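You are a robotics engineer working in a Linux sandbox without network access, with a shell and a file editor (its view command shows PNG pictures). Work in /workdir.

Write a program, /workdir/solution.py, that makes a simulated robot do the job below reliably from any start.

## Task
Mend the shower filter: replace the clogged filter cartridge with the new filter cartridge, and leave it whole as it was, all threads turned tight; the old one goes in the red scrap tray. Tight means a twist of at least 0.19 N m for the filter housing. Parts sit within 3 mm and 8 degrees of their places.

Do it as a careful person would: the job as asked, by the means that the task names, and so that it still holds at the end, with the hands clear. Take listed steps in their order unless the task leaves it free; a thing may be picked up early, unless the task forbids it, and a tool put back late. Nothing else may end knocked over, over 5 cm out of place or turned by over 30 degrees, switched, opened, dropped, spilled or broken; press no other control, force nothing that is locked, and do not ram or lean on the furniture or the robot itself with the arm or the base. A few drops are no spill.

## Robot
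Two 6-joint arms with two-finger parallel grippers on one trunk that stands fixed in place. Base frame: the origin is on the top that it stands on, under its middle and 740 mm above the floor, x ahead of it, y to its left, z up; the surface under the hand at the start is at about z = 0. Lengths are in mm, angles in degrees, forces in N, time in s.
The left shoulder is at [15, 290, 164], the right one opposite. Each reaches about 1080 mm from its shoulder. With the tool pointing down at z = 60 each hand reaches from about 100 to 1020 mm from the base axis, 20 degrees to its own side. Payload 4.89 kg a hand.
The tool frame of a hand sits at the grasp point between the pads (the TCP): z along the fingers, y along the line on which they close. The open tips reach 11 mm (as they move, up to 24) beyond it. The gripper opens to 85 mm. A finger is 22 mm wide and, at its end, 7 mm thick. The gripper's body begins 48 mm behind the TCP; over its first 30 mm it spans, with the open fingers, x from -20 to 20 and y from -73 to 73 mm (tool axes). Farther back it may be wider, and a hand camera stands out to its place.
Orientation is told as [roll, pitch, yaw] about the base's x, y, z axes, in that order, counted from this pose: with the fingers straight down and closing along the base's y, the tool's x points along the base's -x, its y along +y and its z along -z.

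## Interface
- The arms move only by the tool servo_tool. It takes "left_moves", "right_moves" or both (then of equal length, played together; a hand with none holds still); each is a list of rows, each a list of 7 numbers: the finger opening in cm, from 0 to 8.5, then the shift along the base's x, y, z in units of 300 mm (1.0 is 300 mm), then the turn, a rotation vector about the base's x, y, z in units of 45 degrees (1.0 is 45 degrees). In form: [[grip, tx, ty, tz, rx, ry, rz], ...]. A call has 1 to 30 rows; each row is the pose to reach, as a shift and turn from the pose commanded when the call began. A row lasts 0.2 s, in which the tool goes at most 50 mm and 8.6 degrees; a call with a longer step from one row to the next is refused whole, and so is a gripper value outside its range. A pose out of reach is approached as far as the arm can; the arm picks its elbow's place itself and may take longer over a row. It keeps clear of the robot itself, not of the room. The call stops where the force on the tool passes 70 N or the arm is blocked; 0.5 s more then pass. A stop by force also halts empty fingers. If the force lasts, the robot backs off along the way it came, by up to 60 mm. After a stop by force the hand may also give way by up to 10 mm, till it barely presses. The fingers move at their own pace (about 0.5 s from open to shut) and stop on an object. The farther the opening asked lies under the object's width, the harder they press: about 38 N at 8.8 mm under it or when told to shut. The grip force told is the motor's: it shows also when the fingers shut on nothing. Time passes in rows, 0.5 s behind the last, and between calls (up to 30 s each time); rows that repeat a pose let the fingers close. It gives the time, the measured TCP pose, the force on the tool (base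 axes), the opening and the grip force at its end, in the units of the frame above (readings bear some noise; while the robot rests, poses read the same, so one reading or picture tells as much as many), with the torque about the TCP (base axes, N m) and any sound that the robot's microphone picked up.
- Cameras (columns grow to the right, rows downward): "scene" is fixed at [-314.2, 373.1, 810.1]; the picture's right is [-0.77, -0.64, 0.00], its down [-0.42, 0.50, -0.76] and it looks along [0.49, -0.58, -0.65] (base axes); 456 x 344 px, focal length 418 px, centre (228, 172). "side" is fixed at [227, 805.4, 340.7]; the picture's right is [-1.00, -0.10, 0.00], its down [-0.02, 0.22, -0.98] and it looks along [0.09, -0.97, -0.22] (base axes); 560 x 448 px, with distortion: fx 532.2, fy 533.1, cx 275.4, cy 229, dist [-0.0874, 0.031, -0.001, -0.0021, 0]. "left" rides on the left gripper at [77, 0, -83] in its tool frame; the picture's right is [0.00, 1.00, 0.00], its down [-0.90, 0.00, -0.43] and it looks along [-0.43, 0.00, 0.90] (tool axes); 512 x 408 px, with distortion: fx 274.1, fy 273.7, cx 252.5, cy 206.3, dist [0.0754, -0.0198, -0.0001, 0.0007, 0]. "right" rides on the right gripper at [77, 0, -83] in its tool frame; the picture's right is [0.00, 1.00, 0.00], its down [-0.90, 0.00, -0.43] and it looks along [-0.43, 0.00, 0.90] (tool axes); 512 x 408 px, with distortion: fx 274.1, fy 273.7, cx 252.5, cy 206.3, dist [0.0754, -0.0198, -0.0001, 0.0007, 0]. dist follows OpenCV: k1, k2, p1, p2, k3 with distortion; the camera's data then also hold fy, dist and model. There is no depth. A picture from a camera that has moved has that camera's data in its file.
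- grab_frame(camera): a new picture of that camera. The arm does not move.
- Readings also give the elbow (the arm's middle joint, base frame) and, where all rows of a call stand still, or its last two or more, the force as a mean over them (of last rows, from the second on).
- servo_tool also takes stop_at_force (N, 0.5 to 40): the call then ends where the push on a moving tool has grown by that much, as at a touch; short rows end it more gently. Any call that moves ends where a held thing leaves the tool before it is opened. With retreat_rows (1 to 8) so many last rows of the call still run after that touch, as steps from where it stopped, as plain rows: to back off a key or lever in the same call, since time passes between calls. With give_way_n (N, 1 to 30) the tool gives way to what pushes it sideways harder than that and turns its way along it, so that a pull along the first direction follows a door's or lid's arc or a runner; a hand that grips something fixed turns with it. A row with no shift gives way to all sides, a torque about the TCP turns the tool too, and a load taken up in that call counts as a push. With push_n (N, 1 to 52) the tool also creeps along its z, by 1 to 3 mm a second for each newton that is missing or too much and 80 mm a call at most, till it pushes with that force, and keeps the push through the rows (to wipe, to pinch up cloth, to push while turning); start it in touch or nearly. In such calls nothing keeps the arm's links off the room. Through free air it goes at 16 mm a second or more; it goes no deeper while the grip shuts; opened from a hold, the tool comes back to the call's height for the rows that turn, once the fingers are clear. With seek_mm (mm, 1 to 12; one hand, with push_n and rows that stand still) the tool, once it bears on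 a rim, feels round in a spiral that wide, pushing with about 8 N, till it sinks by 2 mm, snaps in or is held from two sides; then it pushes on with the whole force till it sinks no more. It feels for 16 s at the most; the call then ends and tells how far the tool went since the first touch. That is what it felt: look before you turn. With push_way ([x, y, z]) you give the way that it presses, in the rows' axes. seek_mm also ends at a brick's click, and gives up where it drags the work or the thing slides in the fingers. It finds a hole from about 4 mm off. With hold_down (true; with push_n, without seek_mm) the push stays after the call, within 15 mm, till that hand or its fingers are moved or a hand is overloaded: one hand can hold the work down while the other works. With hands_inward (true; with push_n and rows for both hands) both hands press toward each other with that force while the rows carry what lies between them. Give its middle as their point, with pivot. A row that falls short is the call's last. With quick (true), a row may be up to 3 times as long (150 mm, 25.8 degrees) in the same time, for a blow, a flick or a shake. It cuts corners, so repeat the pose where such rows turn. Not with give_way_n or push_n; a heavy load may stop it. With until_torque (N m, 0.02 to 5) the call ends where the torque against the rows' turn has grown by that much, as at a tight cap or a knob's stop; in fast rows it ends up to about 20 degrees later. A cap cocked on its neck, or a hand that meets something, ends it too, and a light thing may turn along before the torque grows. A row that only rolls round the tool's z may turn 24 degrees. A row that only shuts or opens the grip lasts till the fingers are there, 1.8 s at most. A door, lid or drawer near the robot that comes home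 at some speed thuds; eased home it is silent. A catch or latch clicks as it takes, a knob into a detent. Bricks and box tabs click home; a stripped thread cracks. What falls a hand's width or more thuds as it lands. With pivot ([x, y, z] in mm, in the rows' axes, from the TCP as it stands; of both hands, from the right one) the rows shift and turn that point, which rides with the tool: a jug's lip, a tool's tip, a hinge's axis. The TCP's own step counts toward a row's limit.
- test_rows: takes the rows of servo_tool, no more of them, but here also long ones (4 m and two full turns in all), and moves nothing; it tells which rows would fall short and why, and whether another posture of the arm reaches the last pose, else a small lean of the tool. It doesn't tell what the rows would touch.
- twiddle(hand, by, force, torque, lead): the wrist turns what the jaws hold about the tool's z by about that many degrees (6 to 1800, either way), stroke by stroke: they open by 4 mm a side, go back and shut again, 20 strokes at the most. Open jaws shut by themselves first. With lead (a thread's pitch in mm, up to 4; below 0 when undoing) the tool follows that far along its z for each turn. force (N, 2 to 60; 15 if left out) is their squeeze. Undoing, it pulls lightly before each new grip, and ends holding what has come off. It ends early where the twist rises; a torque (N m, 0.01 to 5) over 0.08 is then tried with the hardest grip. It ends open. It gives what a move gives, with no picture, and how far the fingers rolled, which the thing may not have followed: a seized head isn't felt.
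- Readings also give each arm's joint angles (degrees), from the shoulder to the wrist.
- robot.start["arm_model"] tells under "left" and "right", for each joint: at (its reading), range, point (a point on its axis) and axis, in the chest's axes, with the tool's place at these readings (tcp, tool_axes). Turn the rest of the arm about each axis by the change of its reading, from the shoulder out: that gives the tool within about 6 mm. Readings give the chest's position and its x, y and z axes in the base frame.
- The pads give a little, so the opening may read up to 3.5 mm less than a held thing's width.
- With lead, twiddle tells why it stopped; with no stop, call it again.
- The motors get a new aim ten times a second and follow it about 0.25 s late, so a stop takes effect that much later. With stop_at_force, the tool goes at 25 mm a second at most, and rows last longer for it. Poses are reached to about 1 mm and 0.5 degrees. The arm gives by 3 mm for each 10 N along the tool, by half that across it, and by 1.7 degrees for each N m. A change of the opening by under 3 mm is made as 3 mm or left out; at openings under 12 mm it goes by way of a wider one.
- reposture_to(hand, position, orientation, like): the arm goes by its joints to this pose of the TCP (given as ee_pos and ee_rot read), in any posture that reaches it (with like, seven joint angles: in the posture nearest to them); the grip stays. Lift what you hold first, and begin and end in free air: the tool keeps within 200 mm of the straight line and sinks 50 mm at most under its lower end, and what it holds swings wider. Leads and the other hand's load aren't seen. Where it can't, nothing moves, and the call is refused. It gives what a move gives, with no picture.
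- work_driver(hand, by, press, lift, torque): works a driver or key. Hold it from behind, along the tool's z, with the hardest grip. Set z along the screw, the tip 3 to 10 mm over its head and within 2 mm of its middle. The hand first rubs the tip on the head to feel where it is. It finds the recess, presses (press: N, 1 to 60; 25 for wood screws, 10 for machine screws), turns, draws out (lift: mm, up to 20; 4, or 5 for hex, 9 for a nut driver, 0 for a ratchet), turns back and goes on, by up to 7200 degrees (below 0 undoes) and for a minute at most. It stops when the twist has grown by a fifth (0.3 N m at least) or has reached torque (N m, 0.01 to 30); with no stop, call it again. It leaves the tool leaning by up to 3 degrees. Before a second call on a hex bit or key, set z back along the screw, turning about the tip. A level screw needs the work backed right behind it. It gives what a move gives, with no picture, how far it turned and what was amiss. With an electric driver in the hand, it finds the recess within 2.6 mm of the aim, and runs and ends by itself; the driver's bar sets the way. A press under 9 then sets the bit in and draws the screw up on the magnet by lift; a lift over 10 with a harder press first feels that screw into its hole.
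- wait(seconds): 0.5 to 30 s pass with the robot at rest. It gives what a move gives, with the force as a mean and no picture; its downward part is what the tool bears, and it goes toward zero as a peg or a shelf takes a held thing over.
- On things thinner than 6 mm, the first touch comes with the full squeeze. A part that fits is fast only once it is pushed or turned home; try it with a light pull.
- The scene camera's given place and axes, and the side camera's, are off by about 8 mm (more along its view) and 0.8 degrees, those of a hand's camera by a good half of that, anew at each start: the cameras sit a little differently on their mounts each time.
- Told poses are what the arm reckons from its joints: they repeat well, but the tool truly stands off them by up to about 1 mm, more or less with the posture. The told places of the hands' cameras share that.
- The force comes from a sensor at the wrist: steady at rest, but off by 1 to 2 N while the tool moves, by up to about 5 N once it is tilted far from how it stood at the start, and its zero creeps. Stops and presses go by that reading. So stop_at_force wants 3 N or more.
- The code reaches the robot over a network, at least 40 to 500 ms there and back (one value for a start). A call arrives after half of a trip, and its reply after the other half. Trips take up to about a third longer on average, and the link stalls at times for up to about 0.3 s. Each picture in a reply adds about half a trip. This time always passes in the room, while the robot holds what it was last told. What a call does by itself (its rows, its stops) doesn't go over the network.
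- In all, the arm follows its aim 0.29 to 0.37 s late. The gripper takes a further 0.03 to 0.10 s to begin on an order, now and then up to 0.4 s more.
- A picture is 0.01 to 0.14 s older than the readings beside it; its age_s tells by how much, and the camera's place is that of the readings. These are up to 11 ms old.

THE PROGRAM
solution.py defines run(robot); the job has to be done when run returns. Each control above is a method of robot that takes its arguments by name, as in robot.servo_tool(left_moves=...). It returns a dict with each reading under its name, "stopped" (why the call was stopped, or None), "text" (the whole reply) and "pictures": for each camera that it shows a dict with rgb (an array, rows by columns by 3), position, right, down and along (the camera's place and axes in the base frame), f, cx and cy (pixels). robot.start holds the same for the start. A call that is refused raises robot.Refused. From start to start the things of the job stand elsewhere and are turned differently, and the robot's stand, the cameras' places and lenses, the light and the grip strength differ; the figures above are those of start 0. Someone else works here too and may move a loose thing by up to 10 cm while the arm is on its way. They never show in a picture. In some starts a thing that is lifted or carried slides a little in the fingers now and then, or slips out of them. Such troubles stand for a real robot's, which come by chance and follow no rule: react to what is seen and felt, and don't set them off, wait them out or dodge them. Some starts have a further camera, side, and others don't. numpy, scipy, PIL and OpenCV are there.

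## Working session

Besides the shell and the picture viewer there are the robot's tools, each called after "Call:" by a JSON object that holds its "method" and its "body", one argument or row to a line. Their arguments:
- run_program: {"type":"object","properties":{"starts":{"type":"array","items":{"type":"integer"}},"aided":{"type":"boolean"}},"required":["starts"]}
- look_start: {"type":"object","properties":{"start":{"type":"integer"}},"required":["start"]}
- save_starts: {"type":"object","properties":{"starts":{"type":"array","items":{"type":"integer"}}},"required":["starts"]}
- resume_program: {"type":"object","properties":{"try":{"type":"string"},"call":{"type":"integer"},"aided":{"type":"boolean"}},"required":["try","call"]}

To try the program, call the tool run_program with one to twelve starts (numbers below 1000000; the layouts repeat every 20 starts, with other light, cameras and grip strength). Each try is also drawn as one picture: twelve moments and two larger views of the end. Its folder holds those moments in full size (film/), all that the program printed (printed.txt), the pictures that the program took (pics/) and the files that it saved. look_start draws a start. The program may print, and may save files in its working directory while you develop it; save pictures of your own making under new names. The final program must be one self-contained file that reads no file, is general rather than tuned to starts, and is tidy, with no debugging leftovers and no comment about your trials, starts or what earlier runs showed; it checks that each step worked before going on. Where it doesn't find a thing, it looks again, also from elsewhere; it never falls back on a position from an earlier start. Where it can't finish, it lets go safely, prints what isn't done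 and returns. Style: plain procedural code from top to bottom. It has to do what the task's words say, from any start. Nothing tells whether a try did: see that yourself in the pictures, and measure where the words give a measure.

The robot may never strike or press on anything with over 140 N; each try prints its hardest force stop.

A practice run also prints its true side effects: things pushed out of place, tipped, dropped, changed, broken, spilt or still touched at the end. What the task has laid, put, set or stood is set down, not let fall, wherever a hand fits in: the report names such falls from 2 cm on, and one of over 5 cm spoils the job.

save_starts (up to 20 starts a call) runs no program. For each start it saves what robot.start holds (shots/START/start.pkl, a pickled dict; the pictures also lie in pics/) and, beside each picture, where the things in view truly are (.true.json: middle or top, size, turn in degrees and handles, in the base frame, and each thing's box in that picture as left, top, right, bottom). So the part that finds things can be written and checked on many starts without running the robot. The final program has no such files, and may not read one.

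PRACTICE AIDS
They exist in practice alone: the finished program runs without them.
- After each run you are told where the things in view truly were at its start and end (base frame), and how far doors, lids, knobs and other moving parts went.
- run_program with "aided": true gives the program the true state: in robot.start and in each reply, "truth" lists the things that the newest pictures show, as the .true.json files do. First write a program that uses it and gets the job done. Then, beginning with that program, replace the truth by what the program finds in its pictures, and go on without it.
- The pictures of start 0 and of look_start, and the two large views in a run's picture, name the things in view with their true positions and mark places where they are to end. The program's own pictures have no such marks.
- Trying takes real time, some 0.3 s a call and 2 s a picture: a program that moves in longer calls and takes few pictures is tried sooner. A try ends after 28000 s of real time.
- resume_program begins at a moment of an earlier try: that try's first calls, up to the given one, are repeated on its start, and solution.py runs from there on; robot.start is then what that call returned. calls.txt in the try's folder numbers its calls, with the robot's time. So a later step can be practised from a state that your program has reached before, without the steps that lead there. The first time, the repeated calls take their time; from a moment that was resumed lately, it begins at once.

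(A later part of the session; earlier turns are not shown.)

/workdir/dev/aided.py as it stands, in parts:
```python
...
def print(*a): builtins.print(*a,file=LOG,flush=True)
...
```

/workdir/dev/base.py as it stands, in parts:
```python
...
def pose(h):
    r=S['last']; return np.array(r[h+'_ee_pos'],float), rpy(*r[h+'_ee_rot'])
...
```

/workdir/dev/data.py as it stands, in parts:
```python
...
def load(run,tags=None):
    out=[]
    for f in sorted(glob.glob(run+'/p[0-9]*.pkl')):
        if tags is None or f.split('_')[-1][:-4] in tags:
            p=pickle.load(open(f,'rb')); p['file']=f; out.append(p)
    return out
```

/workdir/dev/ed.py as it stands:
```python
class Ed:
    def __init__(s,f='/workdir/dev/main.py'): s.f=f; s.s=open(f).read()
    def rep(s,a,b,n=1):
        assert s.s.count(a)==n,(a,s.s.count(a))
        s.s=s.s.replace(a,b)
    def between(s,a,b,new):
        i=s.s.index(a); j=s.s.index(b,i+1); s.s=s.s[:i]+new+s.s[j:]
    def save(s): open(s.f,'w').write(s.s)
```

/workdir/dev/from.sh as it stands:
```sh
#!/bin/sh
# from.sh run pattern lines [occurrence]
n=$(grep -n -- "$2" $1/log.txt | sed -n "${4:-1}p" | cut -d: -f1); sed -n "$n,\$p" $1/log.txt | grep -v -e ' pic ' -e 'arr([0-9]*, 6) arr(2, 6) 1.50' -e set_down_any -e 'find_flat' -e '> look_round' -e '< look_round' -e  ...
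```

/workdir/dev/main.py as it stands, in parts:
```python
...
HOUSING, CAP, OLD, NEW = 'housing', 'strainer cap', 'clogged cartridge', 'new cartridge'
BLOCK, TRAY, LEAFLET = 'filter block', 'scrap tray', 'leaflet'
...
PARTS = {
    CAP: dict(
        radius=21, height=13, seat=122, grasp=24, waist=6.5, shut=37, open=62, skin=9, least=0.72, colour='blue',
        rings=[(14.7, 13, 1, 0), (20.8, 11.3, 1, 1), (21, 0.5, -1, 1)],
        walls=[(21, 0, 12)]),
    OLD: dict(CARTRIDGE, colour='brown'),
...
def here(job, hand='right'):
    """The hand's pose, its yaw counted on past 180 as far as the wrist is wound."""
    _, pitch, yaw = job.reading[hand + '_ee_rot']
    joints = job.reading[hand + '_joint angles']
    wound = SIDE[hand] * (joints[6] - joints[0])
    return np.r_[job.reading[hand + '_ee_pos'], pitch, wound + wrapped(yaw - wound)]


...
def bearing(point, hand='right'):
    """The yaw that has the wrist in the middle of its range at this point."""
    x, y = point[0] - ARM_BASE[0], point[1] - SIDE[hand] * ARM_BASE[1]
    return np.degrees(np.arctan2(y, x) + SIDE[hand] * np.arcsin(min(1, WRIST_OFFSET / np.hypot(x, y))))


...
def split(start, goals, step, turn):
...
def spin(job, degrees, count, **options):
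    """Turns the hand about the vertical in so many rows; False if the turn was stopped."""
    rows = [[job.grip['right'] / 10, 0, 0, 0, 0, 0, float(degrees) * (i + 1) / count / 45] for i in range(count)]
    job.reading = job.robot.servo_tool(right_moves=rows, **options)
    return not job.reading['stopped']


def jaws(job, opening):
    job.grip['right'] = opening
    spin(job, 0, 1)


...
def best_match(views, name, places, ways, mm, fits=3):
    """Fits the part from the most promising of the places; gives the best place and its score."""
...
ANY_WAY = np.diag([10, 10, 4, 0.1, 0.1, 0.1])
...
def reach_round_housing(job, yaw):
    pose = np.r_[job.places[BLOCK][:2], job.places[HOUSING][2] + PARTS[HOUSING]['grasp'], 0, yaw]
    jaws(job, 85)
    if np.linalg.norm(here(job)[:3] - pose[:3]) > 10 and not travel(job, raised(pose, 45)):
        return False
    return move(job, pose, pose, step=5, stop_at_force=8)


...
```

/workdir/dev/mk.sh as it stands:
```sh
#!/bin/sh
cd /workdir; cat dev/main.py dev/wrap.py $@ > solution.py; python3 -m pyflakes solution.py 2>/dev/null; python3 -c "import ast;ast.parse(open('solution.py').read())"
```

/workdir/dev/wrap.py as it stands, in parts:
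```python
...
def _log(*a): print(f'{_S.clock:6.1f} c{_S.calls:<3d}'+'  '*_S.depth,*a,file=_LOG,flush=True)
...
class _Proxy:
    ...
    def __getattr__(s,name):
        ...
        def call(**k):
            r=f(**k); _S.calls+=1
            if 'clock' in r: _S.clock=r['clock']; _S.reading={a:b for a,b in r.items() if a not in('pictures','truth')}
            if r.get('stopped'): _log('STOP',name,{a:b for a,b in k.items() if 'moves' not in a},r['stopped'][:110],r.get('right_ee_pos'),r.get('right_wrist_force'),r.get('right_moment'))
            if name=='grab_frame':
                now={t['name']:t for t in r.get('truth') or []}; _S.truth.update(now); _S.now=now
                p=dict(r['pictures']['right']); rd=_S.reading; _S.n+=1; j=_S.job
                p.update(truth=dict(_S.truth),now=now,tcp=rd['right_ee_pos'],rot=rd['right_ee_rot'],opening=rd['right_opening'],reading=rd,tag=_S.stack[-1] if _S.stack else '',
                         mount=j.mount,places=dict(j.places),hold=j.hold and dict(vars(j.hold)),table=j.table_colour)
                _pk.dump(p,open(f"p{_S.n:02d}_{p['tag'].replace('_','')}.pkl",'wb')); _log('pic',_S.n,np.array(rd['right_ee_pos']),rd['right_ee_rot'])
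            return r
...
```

```bash
cd /workdir; python3 dev/sum.py 'runs/016*'
```

```text
runs/016_start3 822.0 s: cal err [-0.9 -0.6 0. ] | search new 0.77 err [-1.3 -0.9 -0.2] tilt 0/0 | T:hou | T:str | T:clo |  225.0 c167 < put -> False  | search clogged 0.83 err [-0.9 -0.8 -0.9] tilt 1/0 | T:clo | T:new |  311.0 c232 < take -> False  | search new 0.81 err [-1.3 -0.8 -0.2] tilt 1/0 | T:new |  360.4 c270 < put -> False  | search new 0.76 err [-1.2 -0.6 -0.2] tilt 1/0 | T:new | high 22.06 | T:str | high 5.43 | T:hou |  506.2 c386 < put -> False  | search housing 0.51 err [-0.3 -0.4 0.3] tilt 91/91 | T:hou | slant 60.00 |  552.2 c411 STOP servo_tool {'stop_at_force': 8} stopped in row 11 (right hand): the force on the tool changed by as much as was asked; the commanded pose now [103.4, 79. |  552.2 c411 < take -> False  | T:hou | slant 60.00 |  575.3 c430 STOP servo_tool {'stop_at_force': 8} stopped in row 12 (right hand): the force on the tool changed by as much as was asked; the commanded pose now [104.3, 79. |  575.3 c430 < take -> False  | T:hou | slant 45.00 | lie [ -40.3 -30.3 -136.3] err [0.1 0.5 1.1] 91/92 | T:hou | slant -35.00 | lie [33.1 60.5 34.9] err [-0.7 -0. 0.6] 0/1 | T:hou | tq -0.25

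runs/016_start4 679.0 s: cal err [-0.3 0. 0. ] | search new 0.77 err [-0.3 -0.2 -0.9] tilt 1/0 | T:hou |  131.9 c72 < put -> False  | search housing 0.72 err [-1.4 0.7 -0.4] tilt 1/0 | T:str | T:clo |  234.7 c163 < put -> False  | search clogged 0.79 err [-0.4 0.4 -1.8] tilt 90/90 | T:clo | lie [-45.4 12.1 -90.2] err [-1. 0.4 -1.9] 91/90 | high -2.01 | T:new |  338.1 c240 < put -> False  | search new 0.71 err [ 0.1 0.9 -1.6] tilt 90/90 | T:new | slant 60.00 | lie [-40.5 34.5 -60. ] err [ 0.6 -0.1 -2. ] 18/18 | high 68.67 |  395.8 c279 < put -> False  |  395.8 c351 < put -> False  | lie [-40.5 34.5 -60. ] err [-1.1 -0.4 -1.9] 0/0 | high -2.33 | T:new | T:str | T:hou | tq -0.21

runs/016_start5 1108.3 s: cal err [-0.5 -0.7 0. ] | search new 0.78 err [-0.8 -1.2 -0.8] tilt 1/0 | T:hou |  141.7 c72 < put -> False  | search housing 0.63 err [-1. -0.5 -1. ] tilt 1/0 | T:str | search strainer 0.94 err [-0.6 -0.2 -1.5] tilt 178/180 | T:clo |  315.7 c180 < put -> False  | search clogged 0.87 err [-0.4 -0.5 -1.7] tilt 1/0 | T:clo | T:new |  430.5 c257 < put -> False  | search new 0.73 err [-1.2 -1.3 -1.2] tilt 90/90 | T:new | slant 75.00 | lie [-50.6 25.6 -74.9] err [-0.4 -0.1 -2.7] 0/0 | high -2.28 | T:new |  537.0 c330 < take -> False  | search new 0.81 err [-0.7 -1.5 -1.6] tilt 1/0 | T:new | T:str | slant -35.00 | lie [ -3.1 14.4 125. ] err [-0.4 0.5 -0.1] 90/90 | T:str | slant -35.00 |  692.8 c432 < take -> False  | search strainer 0.87 err [-0.7 -1.3 -1.2] tilt 91/90 | search strainer 0.86 err [-0.8 -1. 1.7] tilt 91/90 | T:str | slant -35.00 |  761.9 c474 < take -> False  | search strainer 0.88 err [-0.6 -1.1 -1.1] tilt 91/90 | search strainer 0.85 err [-0.9 -0.8 1.2] tilt 91/90 | T:str | slant -35.00 |  830.6 c516 < take -> False  | search strainer 0.88 err [-0.6 -1.2 -1.5] tilt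 91/90 | search strainer 0.84 err [-0.4 -1.8 1. ] tilt 90/90 | T:str | slant -35.00 | lie [ 3.1 17.3 34.9] err [-0.8 -1. 2.4] 1/179 | T:str |  950.3 c596 < take -> False  | search strainer 0.93 err [-0.7 -0.3 -0.9] tilt 179/180 | T:str | slant -35.00 | lie [ -3.1 14. 125.3] err [ 0.6 -0.3 0.9] 90/90 | T:str | slant 60.00 | lie [-10.9 18.1 -59. ] err [ 0.5 -1.8 -4.8] 1/1

runs/016_start6 905.1 s: cal err [-0.1 -0.1 0. ] | search new 0.76 err [-0.5 0.2 -1.3] tilt 0/0 | T:hou | T:str | search strainer 0.92 err [-0.5 -0. -3.2] tilt 179/180 | T:clo |  264.1 c177 < put -> False  | search clogged 0.86 err [-0.9 1.4 -2.4] tilt 1/0 | T:clo | T:new |  363.4 c255 < put -> False  | search new 0.78 err [-1. 0.7 -1.2] tilt 0/0 | T:new | T:str | slant -35.00 | lie [ -2.7 14.4 125.2] err [ 0.1 -0.4 -1.4] 90/90 | T:str | slant 60.00 | lie [ -5.9 15.7 -59.6] err [-0.5 0.7 -2.3] 1/1 | T:str | high 5.89 | T:hou |  619.4 c452 < put -> False  | search housing 0.38 err [13.2 8.5 4.3] tilt 85/91 | search housing 0.42 err [-0.6 -0.8 -0.8] tilt 91/91 | T:hou | slant -35.00 | lie [ 46.9 -21.7 125.6] err [ 0.5 -1. 0. ] 90/91 | T:hou | slant 75.00 | lie [-55.8 27.2 -75.4] err [-0.5 -0.7 1.2] 1/1 | T:hou | tq -0.19
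```

```bash
cd /workdir && sh dev/from.sh runs/016_start5 "> transfer  strainer cap filter" 75
```

```text
c384 > transfer cap filter
c384 > take cap
c388 = plan_grasp cap -> ([218.4 0.8 23.6 55. 225. ], -35.00) 
c394 = bm 1v cap 1 -> ([225.74 7.77 13. 0. 0. -1. ], 0.93) err [-0.3 -0.2 0.5] tilt 180/180 
c398 = bm 1v cap 1 -> ([226.22 8. 13. 0. 0. -1. ], 0.92) err [ 0.2 -0. 0.5] tilt 180/180 
c400 = close_on cap -35.00 -> True at [219.4 0.6 23.8 55. 224.9] op 40.0
c400 < take -> True 
c400 > put table
c401 = plan_put table -> ([380. 180. 0.], 119.90) 
c405 = check_lie view -> None [ -3.1 14.4 125. ]err [-0.4 0.5 -0.1] tilt 90/90 pitch -35.0 
c409 STOP {'stop_at_force': 4} row 6 [388.7, 164.9, 31.2] [-0.3, 0.0, 0.5] [0.03, -0.03, -0.02]
c409 = lower [388.6 165. 31. -35. 119.9] -> 0.15 at [388.7 164.9 31.2 -34.9 120. ] op 40.0
c410 = open_up -> None at [388.7 164.9 31.2 -34.9 120. ] op 62.9
c415 = bm 2v cap 1 -> ([384.12 175.27 19.33 -0.5 0.87 -0.01], 0.97) err [-1.1 -0.1 -0.7] tilt 90/90 
c415 < inspect -> True 
c415 < put -> True 
c425 > take cap
c427 = plan_grasp cap -> ([376. 189.5 26.1 55.4 119.7], -35.00) 
c432 = bm 1v cap 1 -> ([384.63 174.54 19.33 -0.5 0.87 -0.01], 0.66) err [-0.6 -0.8 -0.7] tilt 90/90 
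c432 < take -> False 
c447 = bm 3v cap 2.50 S -> ([384.62 174.08 18.93 -0.5 0.86 -0.02], 0.87) err [-0.7 -1.3 -1.2] tilt 91/90 cpu 1.2
c467 = bm 4v cap 2.50 S -> ([384.41 174.38 21.78 -0.5 0.87 -0.02], 0.86) err [-0.8 -1. 1.7] tilt 91/90 cpu 1.1
c467 > take cap
c469 = plan_grasp cap -> ([376.2 188.6 28.4 55.9 119.8], -35.00) 
c474 = bm 1v cap 1 -> ([384.4 174.97 21.78 -0.5 0.87 -0.02], 0.70) err [-0.8 -0.4 1.7] tilt 91/90 
c474 < take -> False 
c489 = bm 3v cap 2.50 S -> ([384.61 174.23 19.01 -0.5 0.87 -0.02], 0.88) err [-0.6 -1.1 -1.1] tilt 91/90 cpu 1.2
c509 = bm 4v cap 2.50 S -> ([384.32 174.56 21.32 -0.5 0.87 -0.02], 0.85) err [-0.9 -0.8 1.2] tilt 91/90 
c509 > take cap
c511 = plan_grasp cap -> ([376.1 188.8 27.9 56. 120. ], -35.00) 
c516 = bm 1v cap 1 -> ([384.42 174.82 21.32 -0.5 0.87 -0.02], 0.67) err [-0.8 -0.6 1.2] tilt 91/90 
c516 < take -> False 
c531 = bm 3v cap 2.50 S -> ([384.65 174.21 18.58 -0.5 0.87 -0.01], 0.88) err [-0.6 -1.2 -1.5] tilt 91/90 
c551 = bm 4v cap 2.50 S -> ([378.34 184.89 21.06 0.5 -0.87 -0.01], 0.84) err [-0.4 -1.8 1. ] tilt 90/90 
c551 > take cap
c553 = plan_grasp cap -> ([386.5 170.7 27.8 55.4 -60.2], -35.00) 
c558 = bm 1v cap 1 -> ([378.33 184.81 21.06 0.5 -0.87 -0.01], 0.82) err [-0.4 -1.8 1. ] tilt 90/90 
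c562 = bm 1v cap 1 -> ([379.02 184.32 21.06 0.5 -0.87 -0.01], 0.89) err [ 0.3 -2.3 1. ] tilt 90/90 
c564 = close_on cap -35.00 -> True at [386.6 170.2 28.3 55.5 -60.1] op 39.7
c564 < take -> True 
c564 > put table
c565 = plan_put table -> ([230. 15. 0.], 44.90) 
c569 = check_lie view -> None [ 3.1 17.3 34.9]err [-0.8 -1. 2.4] tilt 1/179 pitch -35.0 
c573 STOP {'stop_at_force': 4} row 7 [225.2, 10.0, 24.5] [-0.5, 1.0, 0.0] [-0.03, -0.06, -0.04]
c573 = lower [224.8 9.8 26.3 -35. 44.9] -> -1.77 at [225.2 10. 24.5 -35.1 45.3] op 39.7
c574 = open_up -> None at [225.2 10. 24.4 -35.1 45.3] op 62.4
c579 = bm 2v cap 1 -> ([230.4 14.97 1.09 0. 0. 1. ], 0.74) err [-0.6 -1. 1.6] tilt 0/180 
c579 < inspect -> True 
c579 < put -> True 
c589 > take cap
c591 = plan_grasp cap -> ([230.4 15. 24. 0. -15. ], 0.00) 
c596 = bm 1v cap 1 -> ([230.81 15.31 0. 0. 0. 1. ], 0.64) err [-0.2 -0.7 0.5] tilt 0/180 
c596 < take -> False 
c611 = bm 3v cap 2.50 S -> ([230.33 15.58 11.57 -0.01 0.02 -1. ], 0.93) err [-0.7 -0.3 -0.9] tilt 179/180 cpu 1.4
c611 > take cap
c613 = plan_grasp cap -> ([ 225.4 7.2 23.6 55. -120. ], -35.00) 
c619 = bm 1v cap 1 -> ([230.44 15.63 13. 0. 0. -1. ], 0.93) err [-0.6 -0.4 0.5] tilt 180/180 
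c623 = bm 1v cap 1 -> ([230.88 16.08 13. 0. 0. -1. ], 0.93) err [-0.1 0.1 0.5] tilt 180/180 
c625 = close_on cap -35.00 -> True at [ 225.9 7.8 23.6 54.7 -119.5] op 40.8
c625 < take -> True 
c625 > put table
c626 = plan_put table -> ([230. 15. 0.], 60.50) 
c630 = check_lie view -> None [ -3.1 14. 125.3]err [ 0.6 -0.3 0.9] tilt 90/90 pitch -35.0 
c634 STOP {'stop_at_force': 4} row 7 [221.5, 0.1, 31.3] [-0.3, 0.4, 0.1] [-0.03, -0.04, 0.0]
c634 = lower [221.6 0.2 30.8 -35. 60.5] -> 0.52 at [221.5 0.1 31.3 -34.9 60.5] op 40.8
c635 = open_up -> None at [221.5 0.1 31.3 -34.9 60.6] op 62.1
c640 = bm 2v cap 1 -> ([230.58 5.91 19.85 0.52 0.86 0.02], 0.94) err [-0. -0.5 -0. ] tilt 89/90 
c640 < inspect -> True 
c640 < put -> True 
c650 > take cap
c652 = plan_grasp cap -> ([ 237. 16.4 30.4 -29. -121.2], 60.00) 
c657 = bm 1v cap 1 -> ([230.5 5.86 19.85 0.52 0.86 0.02], 0.94) err [-0.1 -0.6 -0. ] tilt 89/90 
c661 = bm 1v cap 1 -> ([230.61 5.85 19.85 0.52 0.86 0.02], 0.98) err [-0. -0.6 -0. ] tilt 89/90 
c663 = close_on cap 60.00 -> True at [ 236. 16.2 30.5 -29. -121.1] op 39.7
c663 < take -> True 
```

```bash
cd /workdir && W=200 sh dev/from.sh runs/016_start4 "> take  new" 32 2; echo; W=200 sh dev/from.sh runs/016_start3 "> take  housing" 36 3
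```

```text
c256 > take new
c258 = plan_grasp new -> ([326.8 220.6 29.8 -29.6 169.1], 60.00) 
c263 = bm 1v new 1 -> ([274.46 230.12 19.11 0.98 -0.19 0.01], 0.71) err [-1.3 0.5 -1.6] tilt 90/90 
c267 = bm 1v new 1 -> ([273.46 230.74 19.11 0.98 -0.19 0.01], 0.61) err [-2.3 1.2 -1.6] tilt 90/90 
c269 = close_on new 60.00 -> True at [324.8 221. 29.1 -29.6 168.9] op 40.3
c269 < take -> True 
c269 > put table
c270 = plan_put table -> ([260. 180. 0.], 78.90) 
c274 = check_lie view -> None [-40.5 34.5 -60. ]err [ 0.6 -0.1 -2. ] tilt 18/18 pitch 60.0 
c279 = lower [261.9 189.5 52.3 60. 78.9] -> 68.67 at [269.1 192.8 121. 49.2 91.1] op 40.3
c279 < put -> False 
c279 > put table
c351 = plan_put table -> None 
c351 < put -> False 
c361 > put table
c362 = plan_put table -> ([260. 180. 0.], 29.90) 
c366 = check_lie view -> None [-40.5 34.5 -60. ]err [-1.1 -0.4 -1.9] tilt 0/0 pitch 60.0 
c370 STOP {'stop_at_force': 4} row 7 [268.5, 185.0, 50.0] [2.8, 1.3, 1.1] [-0.2, 0.27, -0.01]
c370 = lower [268.4 184.8 52.3 60. 29.9] -> -2.33 at [268.5 185. 50. 60.1 30.3] op 40.3
c371 = open_up -> None at [268.5 185. 50. 60.1 30.3] op 66.2
c376 = bm 2v new 1 -> ([260.67 180.64 -1.06 -0. 0.01 1. ], 0.81) err [-0.5 -0.1 -1.1] tilt 0/0 
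c376 < inspect -> True 
c376 < put -> True cpu 1.1
c386 > take new
c388 = plan_grasp new -> ([260.5 180.9 76. 0. 0. ], 0.00) 
c393 = bm 1v new 1 -> ([260.77 181.03 0. 0. 0. 1. ], 0.84) err [-0.2 0. 0. ] tilt 0/0 
c397 = bm 1v new 1 -> ([260.6 181.17 0. 0. 0. 1. ], 0.73) err [-0.4 0.2 0. ] tilt 0/0 
c399 = close_on new 0.00 -> True at [260.7 181.3 75.9 0.1 0. ] op 41.8
c399 < take -> True 
c399 > put filter
c400 = plan_put filter -> ([254.7 20. 50. ], -0.00) 
c404 = check_lie view -> None [-0. 75.9 -0.1]err [-0.3 -0.3 0.3] tilt 0/1 pitch 0.0 

c402 > take housing
c404 = plan_grasp housing -> ([102.9 78.4 35.1 60. -43. ], 60.00) 
c409 = bm 1v housing 1 -> ([138.11 46. 30.34 -0.73 0.68 -0.02], 0.60) err [ 0. -0.2 0.3] tilt 91/91 
c411 STOP {'stop_at_force': 8} row 11 (right hand): the force on the tool changed by as much as was asked; the commanded pose now [103.4, 79.1, 43.7] [1.9, 3.2, 0.2] [-0.24, 0.1, 0.42]
c411 < take -> False 
c421 > take housing
c423 = plan_grasp housing -> ([103.3 78.5 35.1 60. -43. ], 60.00) 
c428 = bm 1v housing 1 -> ([138.73 46.87 30.34 -0.73 0.68 -0.02], 0.56) err [-0.3 -0.4 1.3] tilt 91/92 
c430 STOP {'stop_at_force': 8} row 12 (right hand): the force on the tool changed by as much as was asked; the commanded pose now [104.3, 79.8, 42.2] [2.0, 3.1, 0.6] [-0.26, 0.04, 0.44]
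c430 < take -> False 
c440 > take housing
c442 = plan_grasp housing -> ([102.6 80.7 37.6 45. -43. ], 45.00) 
c447 = bm 1v housing 1 -> ([138.34 47.26 30.34 -0.73 0.68 -0.02], 0.48) err [-0.7 0. 1.3] tilt 91/92 
c451 = bm 1v housing 1 -> ([138.72 46.98 30.34 -0.73 0.68 -0.02], 0.38) err [-0.3 -0.3 1.3] tilt 91/92 
c453 = close_on housing 45.00 -> True at [102.6 81.5 37.4 45. -43.5] op 54.8
c453 < take -> True 
c453 > put table
c454 = plan_put table -> ([170. 75. 0.], 91.50) 
c458 = check_lie view -> None [ -40.3 -30.3 -136.3]err [0.1 0.5 1.1] tilt 91/92 pitch 45.0 
c462 STOP {'stop_at_force': 4} row 6 [169.6, 72.9, 37.9] [-0.1, -1.0, -0.3] [-0.06, -0.02, 0.07]
c462 = lower [170.1 73. 38.2 45. 91.5] -> -0.26 at [169.6 72.9 37.9 44.9 91.6] op 54.8
c463 = open_up -> None at [169.6 72.9 37.9 44.9 91.6] op 76.0
c468 = bm 2v housing 1 -> ([166.71 122.14 29.75 0.05 -1. -0.03], 0.50) err [-0.7 -0.8 -0.6] tilt 92/91 
c468 < inspect -> True 
c468 < put -> True cpu 1.5
c478 > take housing
c480 = plan_grasp housing -> ([170.4 54.2 34.7 56.6 -86.9], -35.00) 
c485 = bm 1v housing 1 -> ([166.73 122.32 29.75 0.05 -1. -0.03], 0.50) err [-0.7 -0.6 -0.6] tilt 92/91 
c489 = bm 1v housing 1 -> ([166.91 122.35 29.75 0.05 -1. -0.03], 0.54) err [-0.5 -0.6 -0.6] tilt 92/91 
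c491 = close_on housing -35.00 -> True at [170.6 53.7 35.3 56.7 -86.8] op 54.8
c491 < take -> True 
c491 > put table
c492 = plan_put table -> ([170. 75. 0.], -41.80) 
c496 = check_lie view -> None [33.1 60.5 34.9]err [-0.7 -0. 0.6] tilt 0/1 pitch -35.0 
c500 STOP {'stop_at_force': 4} row 6 [163.8, 80.0, 69.6] [0.2, -1.9, 0.6] [0.12, 0.09, 0.1]
c500 = lower [164.4 80. 68.6 -35. -41.8] -> 1.01 at [163.8 80. 69.6 -35. -41.7] op 54.8
```

```bash
cd /workdir/dev && python3 - <<'E'
from ed import Ed
e=Ed()
e.rep("skin=9, least=0.72, colour='blue'","skin=9, least=0.5, colour='blue'")
e.rep("if score < max(0.56, part['least']):","if score < 0.56:")
e.rep('''    place, score = best_match(views, name, places, ANY_WAY, 1)
    if score < PARTS[name]['least']:
''','''    if name == CAP and place[5] > 0.9:
        places = np.r_[places, np.c_[places[:, :3] + places[:, 3:] * PARTS[CAP]['height'], -places[:, 3:]]]
    place, score = best_match(views, name, places, ANY_WAY, 1)
    if score < PARTS[name]['least']:
''')
e.rep('''            if -36 < pose[3] < 61 and abs(yaw - bearing(foot)) < 176:
''','''            if -36 < pose[3] < 61 and abs(yaw - bearing(foot)) < 176 and (name == CAP or abs(lean - pose[3]) < 140):
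''')
e.save()
E
cd ..; tail -25 runs/016_start4/calls.txt | cut -c1-250; python3 - <<'E'
import pickle,glob
p=pickle.load(open(sorted(glob.glob('runs/016_start4/p*.pkl'))[-1],'rb')); print(p['reading'])
E
grep -n -A14 "> screw_home" runs/016_start4/log.txt | cut -c1-260
```

```text
524 644.0 s servo_tool
525 650.8 s servo_tool
526 655.7 s servo_tool
527 656.8 s servo_tool
528 658.0 s servo_tool
529 659.1 s servo_tool
530 660.3 s servo_tool
531 661.4 s servo_tool
532 662.5 s servo_tool
533 663.7 s servo_tool
534 664.8 s wait
535 664.8 s grab_frame
536 666.6 s servo_tool
537 667.7 s wait
538 667.8 s grab_frame
539 669.6 s servo_tool
540 671.7 s servo_tool
541 672.7 s servo_tool
542 673.7 s wait
543 673.8 s grab_frame
544 674.8 s servo_tool
545 676.9 s servo_tool
546 677.9 s servo_tool
547 679.0 s wait
548 679.0 s grab_frame
{'stopped': None, 'text': 'clock: 679.0\nleft_ee_pos: [-24.2, 833.1, 399.9]\nleft_ee_rot: [0.1, -0.2, 120.1]\nleft_wrist_force: [0.3, -1.1, -0.2]\nleft_mean force: [0.5, -1.18, -0.15]\nleft_moment: [0.19, 0.04, 0.02]\nleft_opening: 85.3\nleft_grasp_force: 0.1\nleft_joint angles: [-120.0, -12.0, 0.0, 92.9, 81.1, 90.1, 0.1]\nleft_elbow: [109.9, 347.0, 579.9]\nright_ee_pos: [230.2, 110.6, 420.7]\nright_ee_rot: [0.2, 0.2, 0.3]\nright_wrist_force: [0.9, -0.6, -0.8]\nright_mean force: [0.96, -0.43, -0.6]\nright_moment: [0.06, 0.15, 0.02]\nright_opening: 76.3\nright_grasp_force: 0.1\nright_joint angles: [58.2, 7.6, 0.0, 71.0, 78.7, 89.7, 57.9]\nright_elbow: [83.9, -369.0, 585.2]\nchest position: [-0.0, -0.2, 164.2]\nchest axes: [[1.0, 0.0, 0.0], [0.0, 1.0, 0.0], [0.0, 0.0, 1.0]]', 'clock': 679.0, 'left_ee_pos': [-24.2, 833.1, 399.9], 'left_ee_rot': [0.1, -0.2, 120.1], 'left_wrist_force': [0.3, -1.1, -0.2], 'left_mean force': [0.5, -1.18, -0.15], 'left_moment':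 [0.19, 0.04, 0.02], 'left_opening': 85.3, 'left_grasp_force': 0.1, 'left_joint angles': [-120.0, -12.0, 0.0, 92.9, 81.1, 90.1, 0.1], 'left_elbow': [109.9, 347.0, 579.9], 'right_ee_pos': [230.2, 110.6, 420.7], 'right_ee_rot': [0.2, 0.2, 0.3], 'right_wrist_force': [0.9, -0.6, -0.8], 'right_mean force': [0.96, -0.43, -0.6], 'right_moment': [0.06, 0.15, 0.02], 'right_opening': 76.3, 'right_grasp_force': 0.1, 'right_joint angles': [58.2, 7.6, 0.0, 71.0, 78.7, 89.7, 57.9], 'right_elbow': [83.9, -369.0, 585.2], 'chest position': [-0.0, -0.2, 164.2], 'chest axes': [[1.0, 0.0, 0.0], [0.0, 1.0, 0.0], [0.0, 0.0, 1.0]]}
334: 593.1 c503   > screw_home 
335- 608.1 c509     = close_on  housing -> True at [254.7  19.8 148.2   0.2 199.9] op 55.4 gf 41.3 F [1.1, -0.7, 2.2] M 0.0 
336- 614.0 c511     = open_up  -> None at [254.8  19.7 144.6   0.2 -99.8] op 76.3 gf 0.1 F [0.2, 0.2, 0.1] M 0.05 
337- 620.0 c514     = close_on  housing -> True at [254.8  20.2 144.9  -0.1 199.9] op 55.1 gf 40.8 F [0.5, -0.2, 0.5] M 0.02 
338- 625.9 c516     = open_up  -> None at [ 255.    19.9  141.2   -0.1 -100. ] op 76.0 gf 0.0 F [0.7, -0.1, 0.3] M 0.01 
339- 631.9 c519     = close_on  housing -> True at [254.2  19.7 141.7   0.  199.9] op 54.4 gf 39.3 F [0.3, -0.2, 0.3] M 0.02 
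340- 638.2 c521     = open_up  -> None at [ 254.9   19.3  138.9    0.  -100.1] op 76.7 gf 0.1 F [0.9, 0.0, -0.2] M 0.03 
341- 644.0 c524     = close_on  housing -> True at [254.7  19.9 138.2   0.2 200.3] op 55.4 gf 40.5 F [1.0, -0.7, 0.5] M 0.03 
342- 655.7 c526     STOP servo_tool {'push_n': 4, 'until_torque': 0.15} stopped in row 21 (right hand): the torque grew by the amount asked; the commanded pose is now the measured on [255.2, 20.1, 136.8] [0.3, -0.1, -0.1] [-0.02, 0.07, -0.21]
343- 663.7 c533     = open_up  -> None at [255.3  20.  136.6   0.2  22.7] op 76.3 gf 0.1 F [0.4, -0.2, -0.5] M 0.01 
344- 663.7 c533     > inspect  housing filter
345- 664.8 c535       pic 68 [255.3  20.  136.7] [0.1, 0.2, 22.7]
346- 667.7 c538       pic 69 [255.3  20.1 221.6] [0.1, 0.2, 22.7]
347- 667.7 c538       = best_match 2v housing arr(319, 6) arr(6, 6) 1 -> ([253.87  19.42  62.09   0.01   0.01   1.  ], 0.68) err [-0.5 -0.2  0.1] tilt 1/0 
348- 667.7 c538     < inspect  -> True  
```

```bash
cd /workdir && cat > dev/inj_torque.py <<'E'
def _break(job,tag):
    reach_round_housing(job,bearing(job.places[BLOCK])); z=job.reading['right_moment'][2]; jaws(job,44); out=[]
    for _ in range(22):
        spin(job,1.5,2); out.append((round(here(job)[4],1),round(job.reading['right_moment'][2]-z,2)))
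    _log('BREAK',tag,out); jaws(job,85)
_AFTER['screw_home']=lambda r,job:_break(job,'end')
_AFTER['survey']=lambda r,job:_break(job,'start')
E
python3 - <<'E'
s=open('/workdir/dev/wrap.py').read()
s=s.replace("""            if name=='grab_frame':""","""            if name!='test_rows' and any(w in r.get('text','') for w in('sound','hear','crack','thud','click')): _log('SOUND',[l for l in r['text'].split('\\n') if any(w in l for w in('sound','hear','crack','thud','click'))])
            if _S.stack[-1:]==['screw_home'] and len(k.get('right_moves',[]))==2 and k['right_moves'][1][6]: _log('creep',r['right_ee_rot'][2],r['right_moment'][2])
            if name=='grab_frame':""")
open('/workdir/dev/wrap.py','w').write(s)
E
sh dev/mk.sh dev/inj_torque.py
```

```text
(no output)
```

Call:
{"method": "run_program", "body": {
  "starts": [10,11],
  "aided": true
}}

```text
start 10: the program ran to its end; ended at 626 s after 408 calls; force stops 0; side effects: none; picture: runs/017_start10/film.png
truly, at the start (base frame, mm): new filter cartridge middle [325.0, -220.0, 40.0], turned 136.0 degrees; strainer cap middle [255.0, -130.0, 128.0], turned -90.0 degrees; filter housing middle [255.0, -130.0, 110.0], turned -90.0 degrees; clogged filter cartridge middle [255.0, -130.0, 90.0], turned -90.0 degrees; scrap top [182.0, 87.0, 4.0], turned -83.0 degrees; leaflet middle [510.0, -124.0, 133.0], turned -94.0 degrees; red scrap tray middle [182.0, 87.0, 15.0], turned -83.0 degrees
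truly, at the end (base frame, mm): new filter cartridge middle [255.0, -130.0, 90.0], turned 133.0 degrees; strainer cap middle [255.0, -130.0, 128.0], turned -90.0 degrees; filter housing middle [255.0, -130.0, 111.0], turned -20.0 degrees; clogged filter cartridge middle [181.0, 87.0, 44.0], turned -90.0 degrees; scrap top [182.0, 87.0, 4.0], turned -83.0 degrees; red scrap tray middle [182.0, 87.0, 15.0], turned -83.0 degrees
The filter is mended and tight, and the clogged cartridge is in the tray.

start 11: the program ran to its end; ended at 592 s after 379 calls; force stops 0; side effects: none; picture: runs/017_start11/film.png
truly, at the start (base frame, mm): new filter cartridge middle [361.0, -240.0, 40.0], turned 120.0 degrees; strainer cap middle [355.0, -80.0, 128.0], turned -90.0 degrees; filter housing middle [355.0, -80.0, 110.0], turned -90.0 degrees; clogged filter cartridge middle [355.0, -80.0, 90.0], turned -90.0 degrees; scrap top [263.0, 190.0, 4.0], turned -75.0 degrees; leaflet middle [603.0, -47.0, 133.0], turned -78.0 degrees; red scrap tray middle [263.0, 190.0, 15.0], turned -75.0 degrees
truly, at the end (base frame, mm): new filter cartridge middle [355.0, -80.0, 90.0], turned 121.0 degrees; strainer cap middle [355.0, -81.0, 128.0], turned -90.0 degrees; filter housing middle [355.0, -80.0, 111.0], turned -3.0 degrees; clogged filter cartridge middle [262.0, 190.0, 44.0], turned -90.0 degrees; scrap top [263.0, 190.0, 4.0], turned -75.0 degrees; red scrap tray middle [263.0, 190.0, 15.0], turned -75.0 degrees
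The filter is mended and tight, and the clogged cartridge is in the tray.
```

```bash
cd /workdir; for r in runs/017*; do grep -h "BREAK\|creep\|SOUND\|until_torque" $r/log.txt | sed 's/np.float64//g' | cut -c1-520; done; python3 dev/sum.py 'runs/017*'
```

```text
 119.8 c68  BREAK start [((34.8), -0.38), ((36.3), -0.36), ((37.7), -0.36), ((39.3), -0.38), ((40.5), -0.39), ((42.2), -0.35), ((43.7), -0.33), ((45.2), -0.3), ((46.7), -0.3), ((48.2), -0.28), ((49.8), -0.25), ((51.4), -0.24), ((52.8), -0.23), ((54.5), -0.19), ((55.9), -0.17), ((57.5), -0.16), ((59.1), -0.1), ((60.6), -0.1), ((62.2), -0.08), ((63.8), -0.06), ((65.2), -0.06), ((66.8), -0.1)]
 562.9 c357     STOP servo_tool {'push_n': 4, 'until_torque': 0.15} stopped in row 20 (right hand): the torque grew by the amount asked; the commanded pose is now the measured on [254.6, -129.8, 136.6] [1.7, 0.1, -0.1] [-0.09, 0.07, -0.18]
 564.1 c358     creep 18.9 0.24
 565.3 c359     creep 17.1 0.25
 566.5 c360     creep 14.9 0.26
 567.7 c361     creep 12.9 0.29
 568.9 c362     creep 11.0 0.31
 570.1 c363     creep 9.1 0.33
 612.5 c397   BREAK end [((34.5), -0.33), ((36.2), -0.33), ((37.8), -0.31), ((39.2), -0.27), ((40.8), -0.25), ((41.9), -0.25), ((43.7), -0.23), ((45.3), -0.19), ((46.7), -0.17), ((48.3), -0.15), ((49.8), -0.13), ((51.4), -0.12), ((53.0), -0.1), ((54.4), -0.07), ((56.1), -0.05), ((57.4), -0.05), ((59.0), -0.06), ((60.4), -0.06), ((61.9), -0.07), ((63.4), -0.08), ((64.9), -0.06), ((66.4), -0.07)]
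 118.5 c67  BREAK start [((32.3), -0.36), ((34.0), -0.37), ((35.2), -0.37), ((36.8), -0.38), ((38.3), -0.34), ((39.7), -0.32), ((41.6), -0.29), ((42.9), -0.29), ((44.3), -0.27), ((46.2), -0.24), ((47.7), -0.24), ((49.3), -0.21), ((50.5), -0.19), ((52.5), -0.15), ((53.8), -0.13), ((55.2), -0.13), ((56.7), -0.1), ((58.3), -0.08), ((59.7), -0.07), ((61.5), -0.05), ((63.0), -0.05), ((64.3), -0.05)]
 529.2 c329     STOP servo_tool {'push_n': 4, 'until_torque': 0.15} stopped in row 21 (right hand): the torque grew by the amount asked; the commanded pose is now the measured on [356.6, -79.9, 137.6] [0.2, 2.0, 1.4] [-0.08, -0.07, -0.22]
 530.5 c330     creep 15.9 0.22
 531.7 c331     creep 14.2 0.25
 532.9 c332     creep 12.2 0.27
 534.1 c333     creep 10.2 0.29
 535.4 c334     creep 8.3 0.32
 578.7 c368   BREAK end [((32.5), -0.33), ((34.0), -0.32), ((35.6), -0.31), ((37.1), -0.28), ((38.5), -0.24), ((40.0), -0.24), ((41.7), -0.23), ((43.5), -0.19), ((44.7), -0.18), ((46.1), -0.14), ((47.9), -0.13), ((49.2), -0.12), ((50.9), -0.11), ((52.4), -0.08), ((54.1), -0.07), ((55.4), -0.06), ((56.9), -0.08), ((58.5), -0.08), ((59.8), -0.06), ((61.3), -0.05), ((63.0), -0.07), ((64.3), -0.07)]
runs/017_start10 625.2 s: cal err [-0.6 0.4 0. ] | search new 0.75 err [-0.5 -0.1 -1.3] tilt 1/0 | T:hou | T:str | T:clo | T:new |  318.2 c202 < take -> False  | search new 0.77 err [-0. -1. 0.] tilt 2/0 | T:new | T:str | high 5.26 | T:hou | tq -0.18

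runs/017_start11 591.8 s: cal err [-0.5 -1.1 0. ] | search new 0.77 err [-1.2 -2.5 -1.5] tilt 2/0 | T:hou | T:str | T:clo | T:new | high 21.53 | T:str | T:hou | tq -0.22
```

```bash
cd /workdir && W=200 sh dev/from.sh runs/017_start10 "> take  new" 16 1; W=200 sh dev/from.sh runs/016_start3 "> take  new" 8 1;  W=200 sh dev/from.sh runs/016_start5 "> take  new" 8 3; W=200 sh dev/from.sh runs/017_start11 "> take  new" 18 1
```

```text
c191 > take new
c193 = plan_grasp new -> ([ 324.5 -220.1 76. 0. -0. ], 0.00) 
c198 = bm 1v new 1 -> ([ 324.11 -219.11 0. 0. 0. 1. ], 0.86) err [-0.9 0.9 0. ] tilt 0/0 
c202 = bm 1v new 1 -> ([ 315.02 -250.98 0. 0. 0. 1. ], 0.25) err [-37. 27. 0.] tilt 0/0 
c202 < take -> False 
c217 = bm 3v new 2.50 S -> ([ 352.38 -280.23 0.03 -0.01 0.03 1. ], 0.77) err [-0. -1. 0.] tilt 2/0 cpu 1.8
c217 > take new
c219 = plan_grasp new -> ([ 352. -279. 76. 0. 135.], 0.00) 
c224 = bm 1v new 1 -> ([ 351.14 -277.7 0. 0. 0. 1. ], 0.77) err [-0.9 0.3 0. ] tilt 0/0 
c228 = bm 1v new 1 -> ([ 351.68 -277.67 0. 0. 0. 1. ], 0.66) err [-0.3 0.3 0. ] tilt 0/0 
c230 = close_on new 0.00 -> True at [ 351.5 -277.8 76.4 0.2 135.3] op 41.6
c230 < take -> True 
c230 > put filter
c231 = plan_put filter -> ([ 254.4 -129.6 50. ], 135.30) 
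c235 = check_lie view -> None [-0.2 76.4 -0.2]err [-0.5 0.7 0.1] tilt 0/0 pitch 0.0 
c239 STOP {'stop_at_force': 4} row 7 [254.8, -130.1, 126.5] [0.8, 0.7, 0.1] [-0.11, 0.11, 0.02]
c221 > take new
c223 = plan_grasp new -> ([269.7 -70.9 76. 0. -0. ], 0.00) 
c228 = bm 1v new 1 -> ([270.4 -70.94 0. 0. 0. 1. ], 0.84) err [-0.6 -0.9 0. ] tilt 0/0 
c232 = bm 1v new 1 -> ([278.28 -85.67 0. 0. 0. 1. ], 0.21) err [-44.7 -5.7 0. ] tilt 0/0 
c232 < take -> False 
c247 = bm 3v new 2.50 S -> ([321.42 -81.05 -0.16 0.01 0.01 1. ], 0.81) err [-1.3 -0.8 -0.2] tilt 1/0 cpu 1.7
c247 > take new
c249 = plan_grasp new -> ([321.7 -80.8 76. 0. 165. ], 0.00) 
c319 > take new
c321 = plan_grasp new -> ([ 424.6 -136.3 76. 0. 0. ], 0.00) 
c326 = bm 1v new 1 -> ([ 424.84 -136.38 0. 0. 0. 1. ], 0.84) err [-0.2 -0.4 0. ] tilt 0/0 
c330 = bm 1v new 1 -> ([ 418.64 -109.56 0. 0. 0. 1. ], 0.09) err [60.6 92.4 0. ] tilt 0/0 
c330 < take -> False 
c345 = bm 3v new 2.50 S -> ([ 357.71 -203.9 -1.61 -0.01 0.01 1. ], 0.81) err [-0.7 -1.5 -1.6] tilt 1/0 cpu 2.0
c345 > take new
c347 = plan_grasp new -> ([ 357.3 -203.5 76. 0. 150. ], 0.00) 
c189 > take new
c191 = plan_grasp new -> ([ 359.8 -242.5 76. 0. -0. ], 0.00) 
c196 = bm 1v new 1 -> ([ 359.95 -240.77 0. 0. 0. 1. ], 0.83) err [-1.1 -0.8 0. ] tilt 0/0 
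c200 = bm 1v new 1 -> ([ 360.04 -240.7 0. 0. 0. 1. ], 0.74) err [-1. -0.7 0. ] tilt 0/0 
c202 = close_on new 0.00 -> True at [ 360.1 -239.9 76.4 -0.2 -0.1] op 41.0
c202 < take -> True 
c202 > put filter
c203 = plan_put filter -> ([354.5 -81.1 50. ], -0.10) 
c207 = check_lie view -> None [ 0.3 76.4 0.2]err [-0.2 -0.3 0.2] tilt 0/0 pitch 0.0 
c210 STOP {'stop_at_force': 4} row 11 (right hand): the force on the tool changed by as much as was asked; the commanded pose now [354.6, -80.9, 148.0] [0.1, 0.5, -1.2] [-0.01, -0.08, -0.01]
c210 = lower [354.7 -81.1 126.5 0. -0.1] -> 21.53 at [354.6 -80.9 148. 0. -0.1] op 41.0
c212 = open_up -> None at [354.6 -80.8 126.9 0.1 -0.1] op 66.5
c217 = bm 2v new 1 -> ([354.93 -81.33 49.15 -0.01 0. 1. ], 0.76) err [ 0.6 -1.2 -0.9] tilt 1/0 
c217 < inspect -> True 
c217 < put -> True cpu 1.1
c227 < transfer -> None cpu 2.5
c227 > transfer cap filter
c227 > take cap
```

```bash
cd /workdir && sh dev/mk.sh
```

```text
(no output)
```

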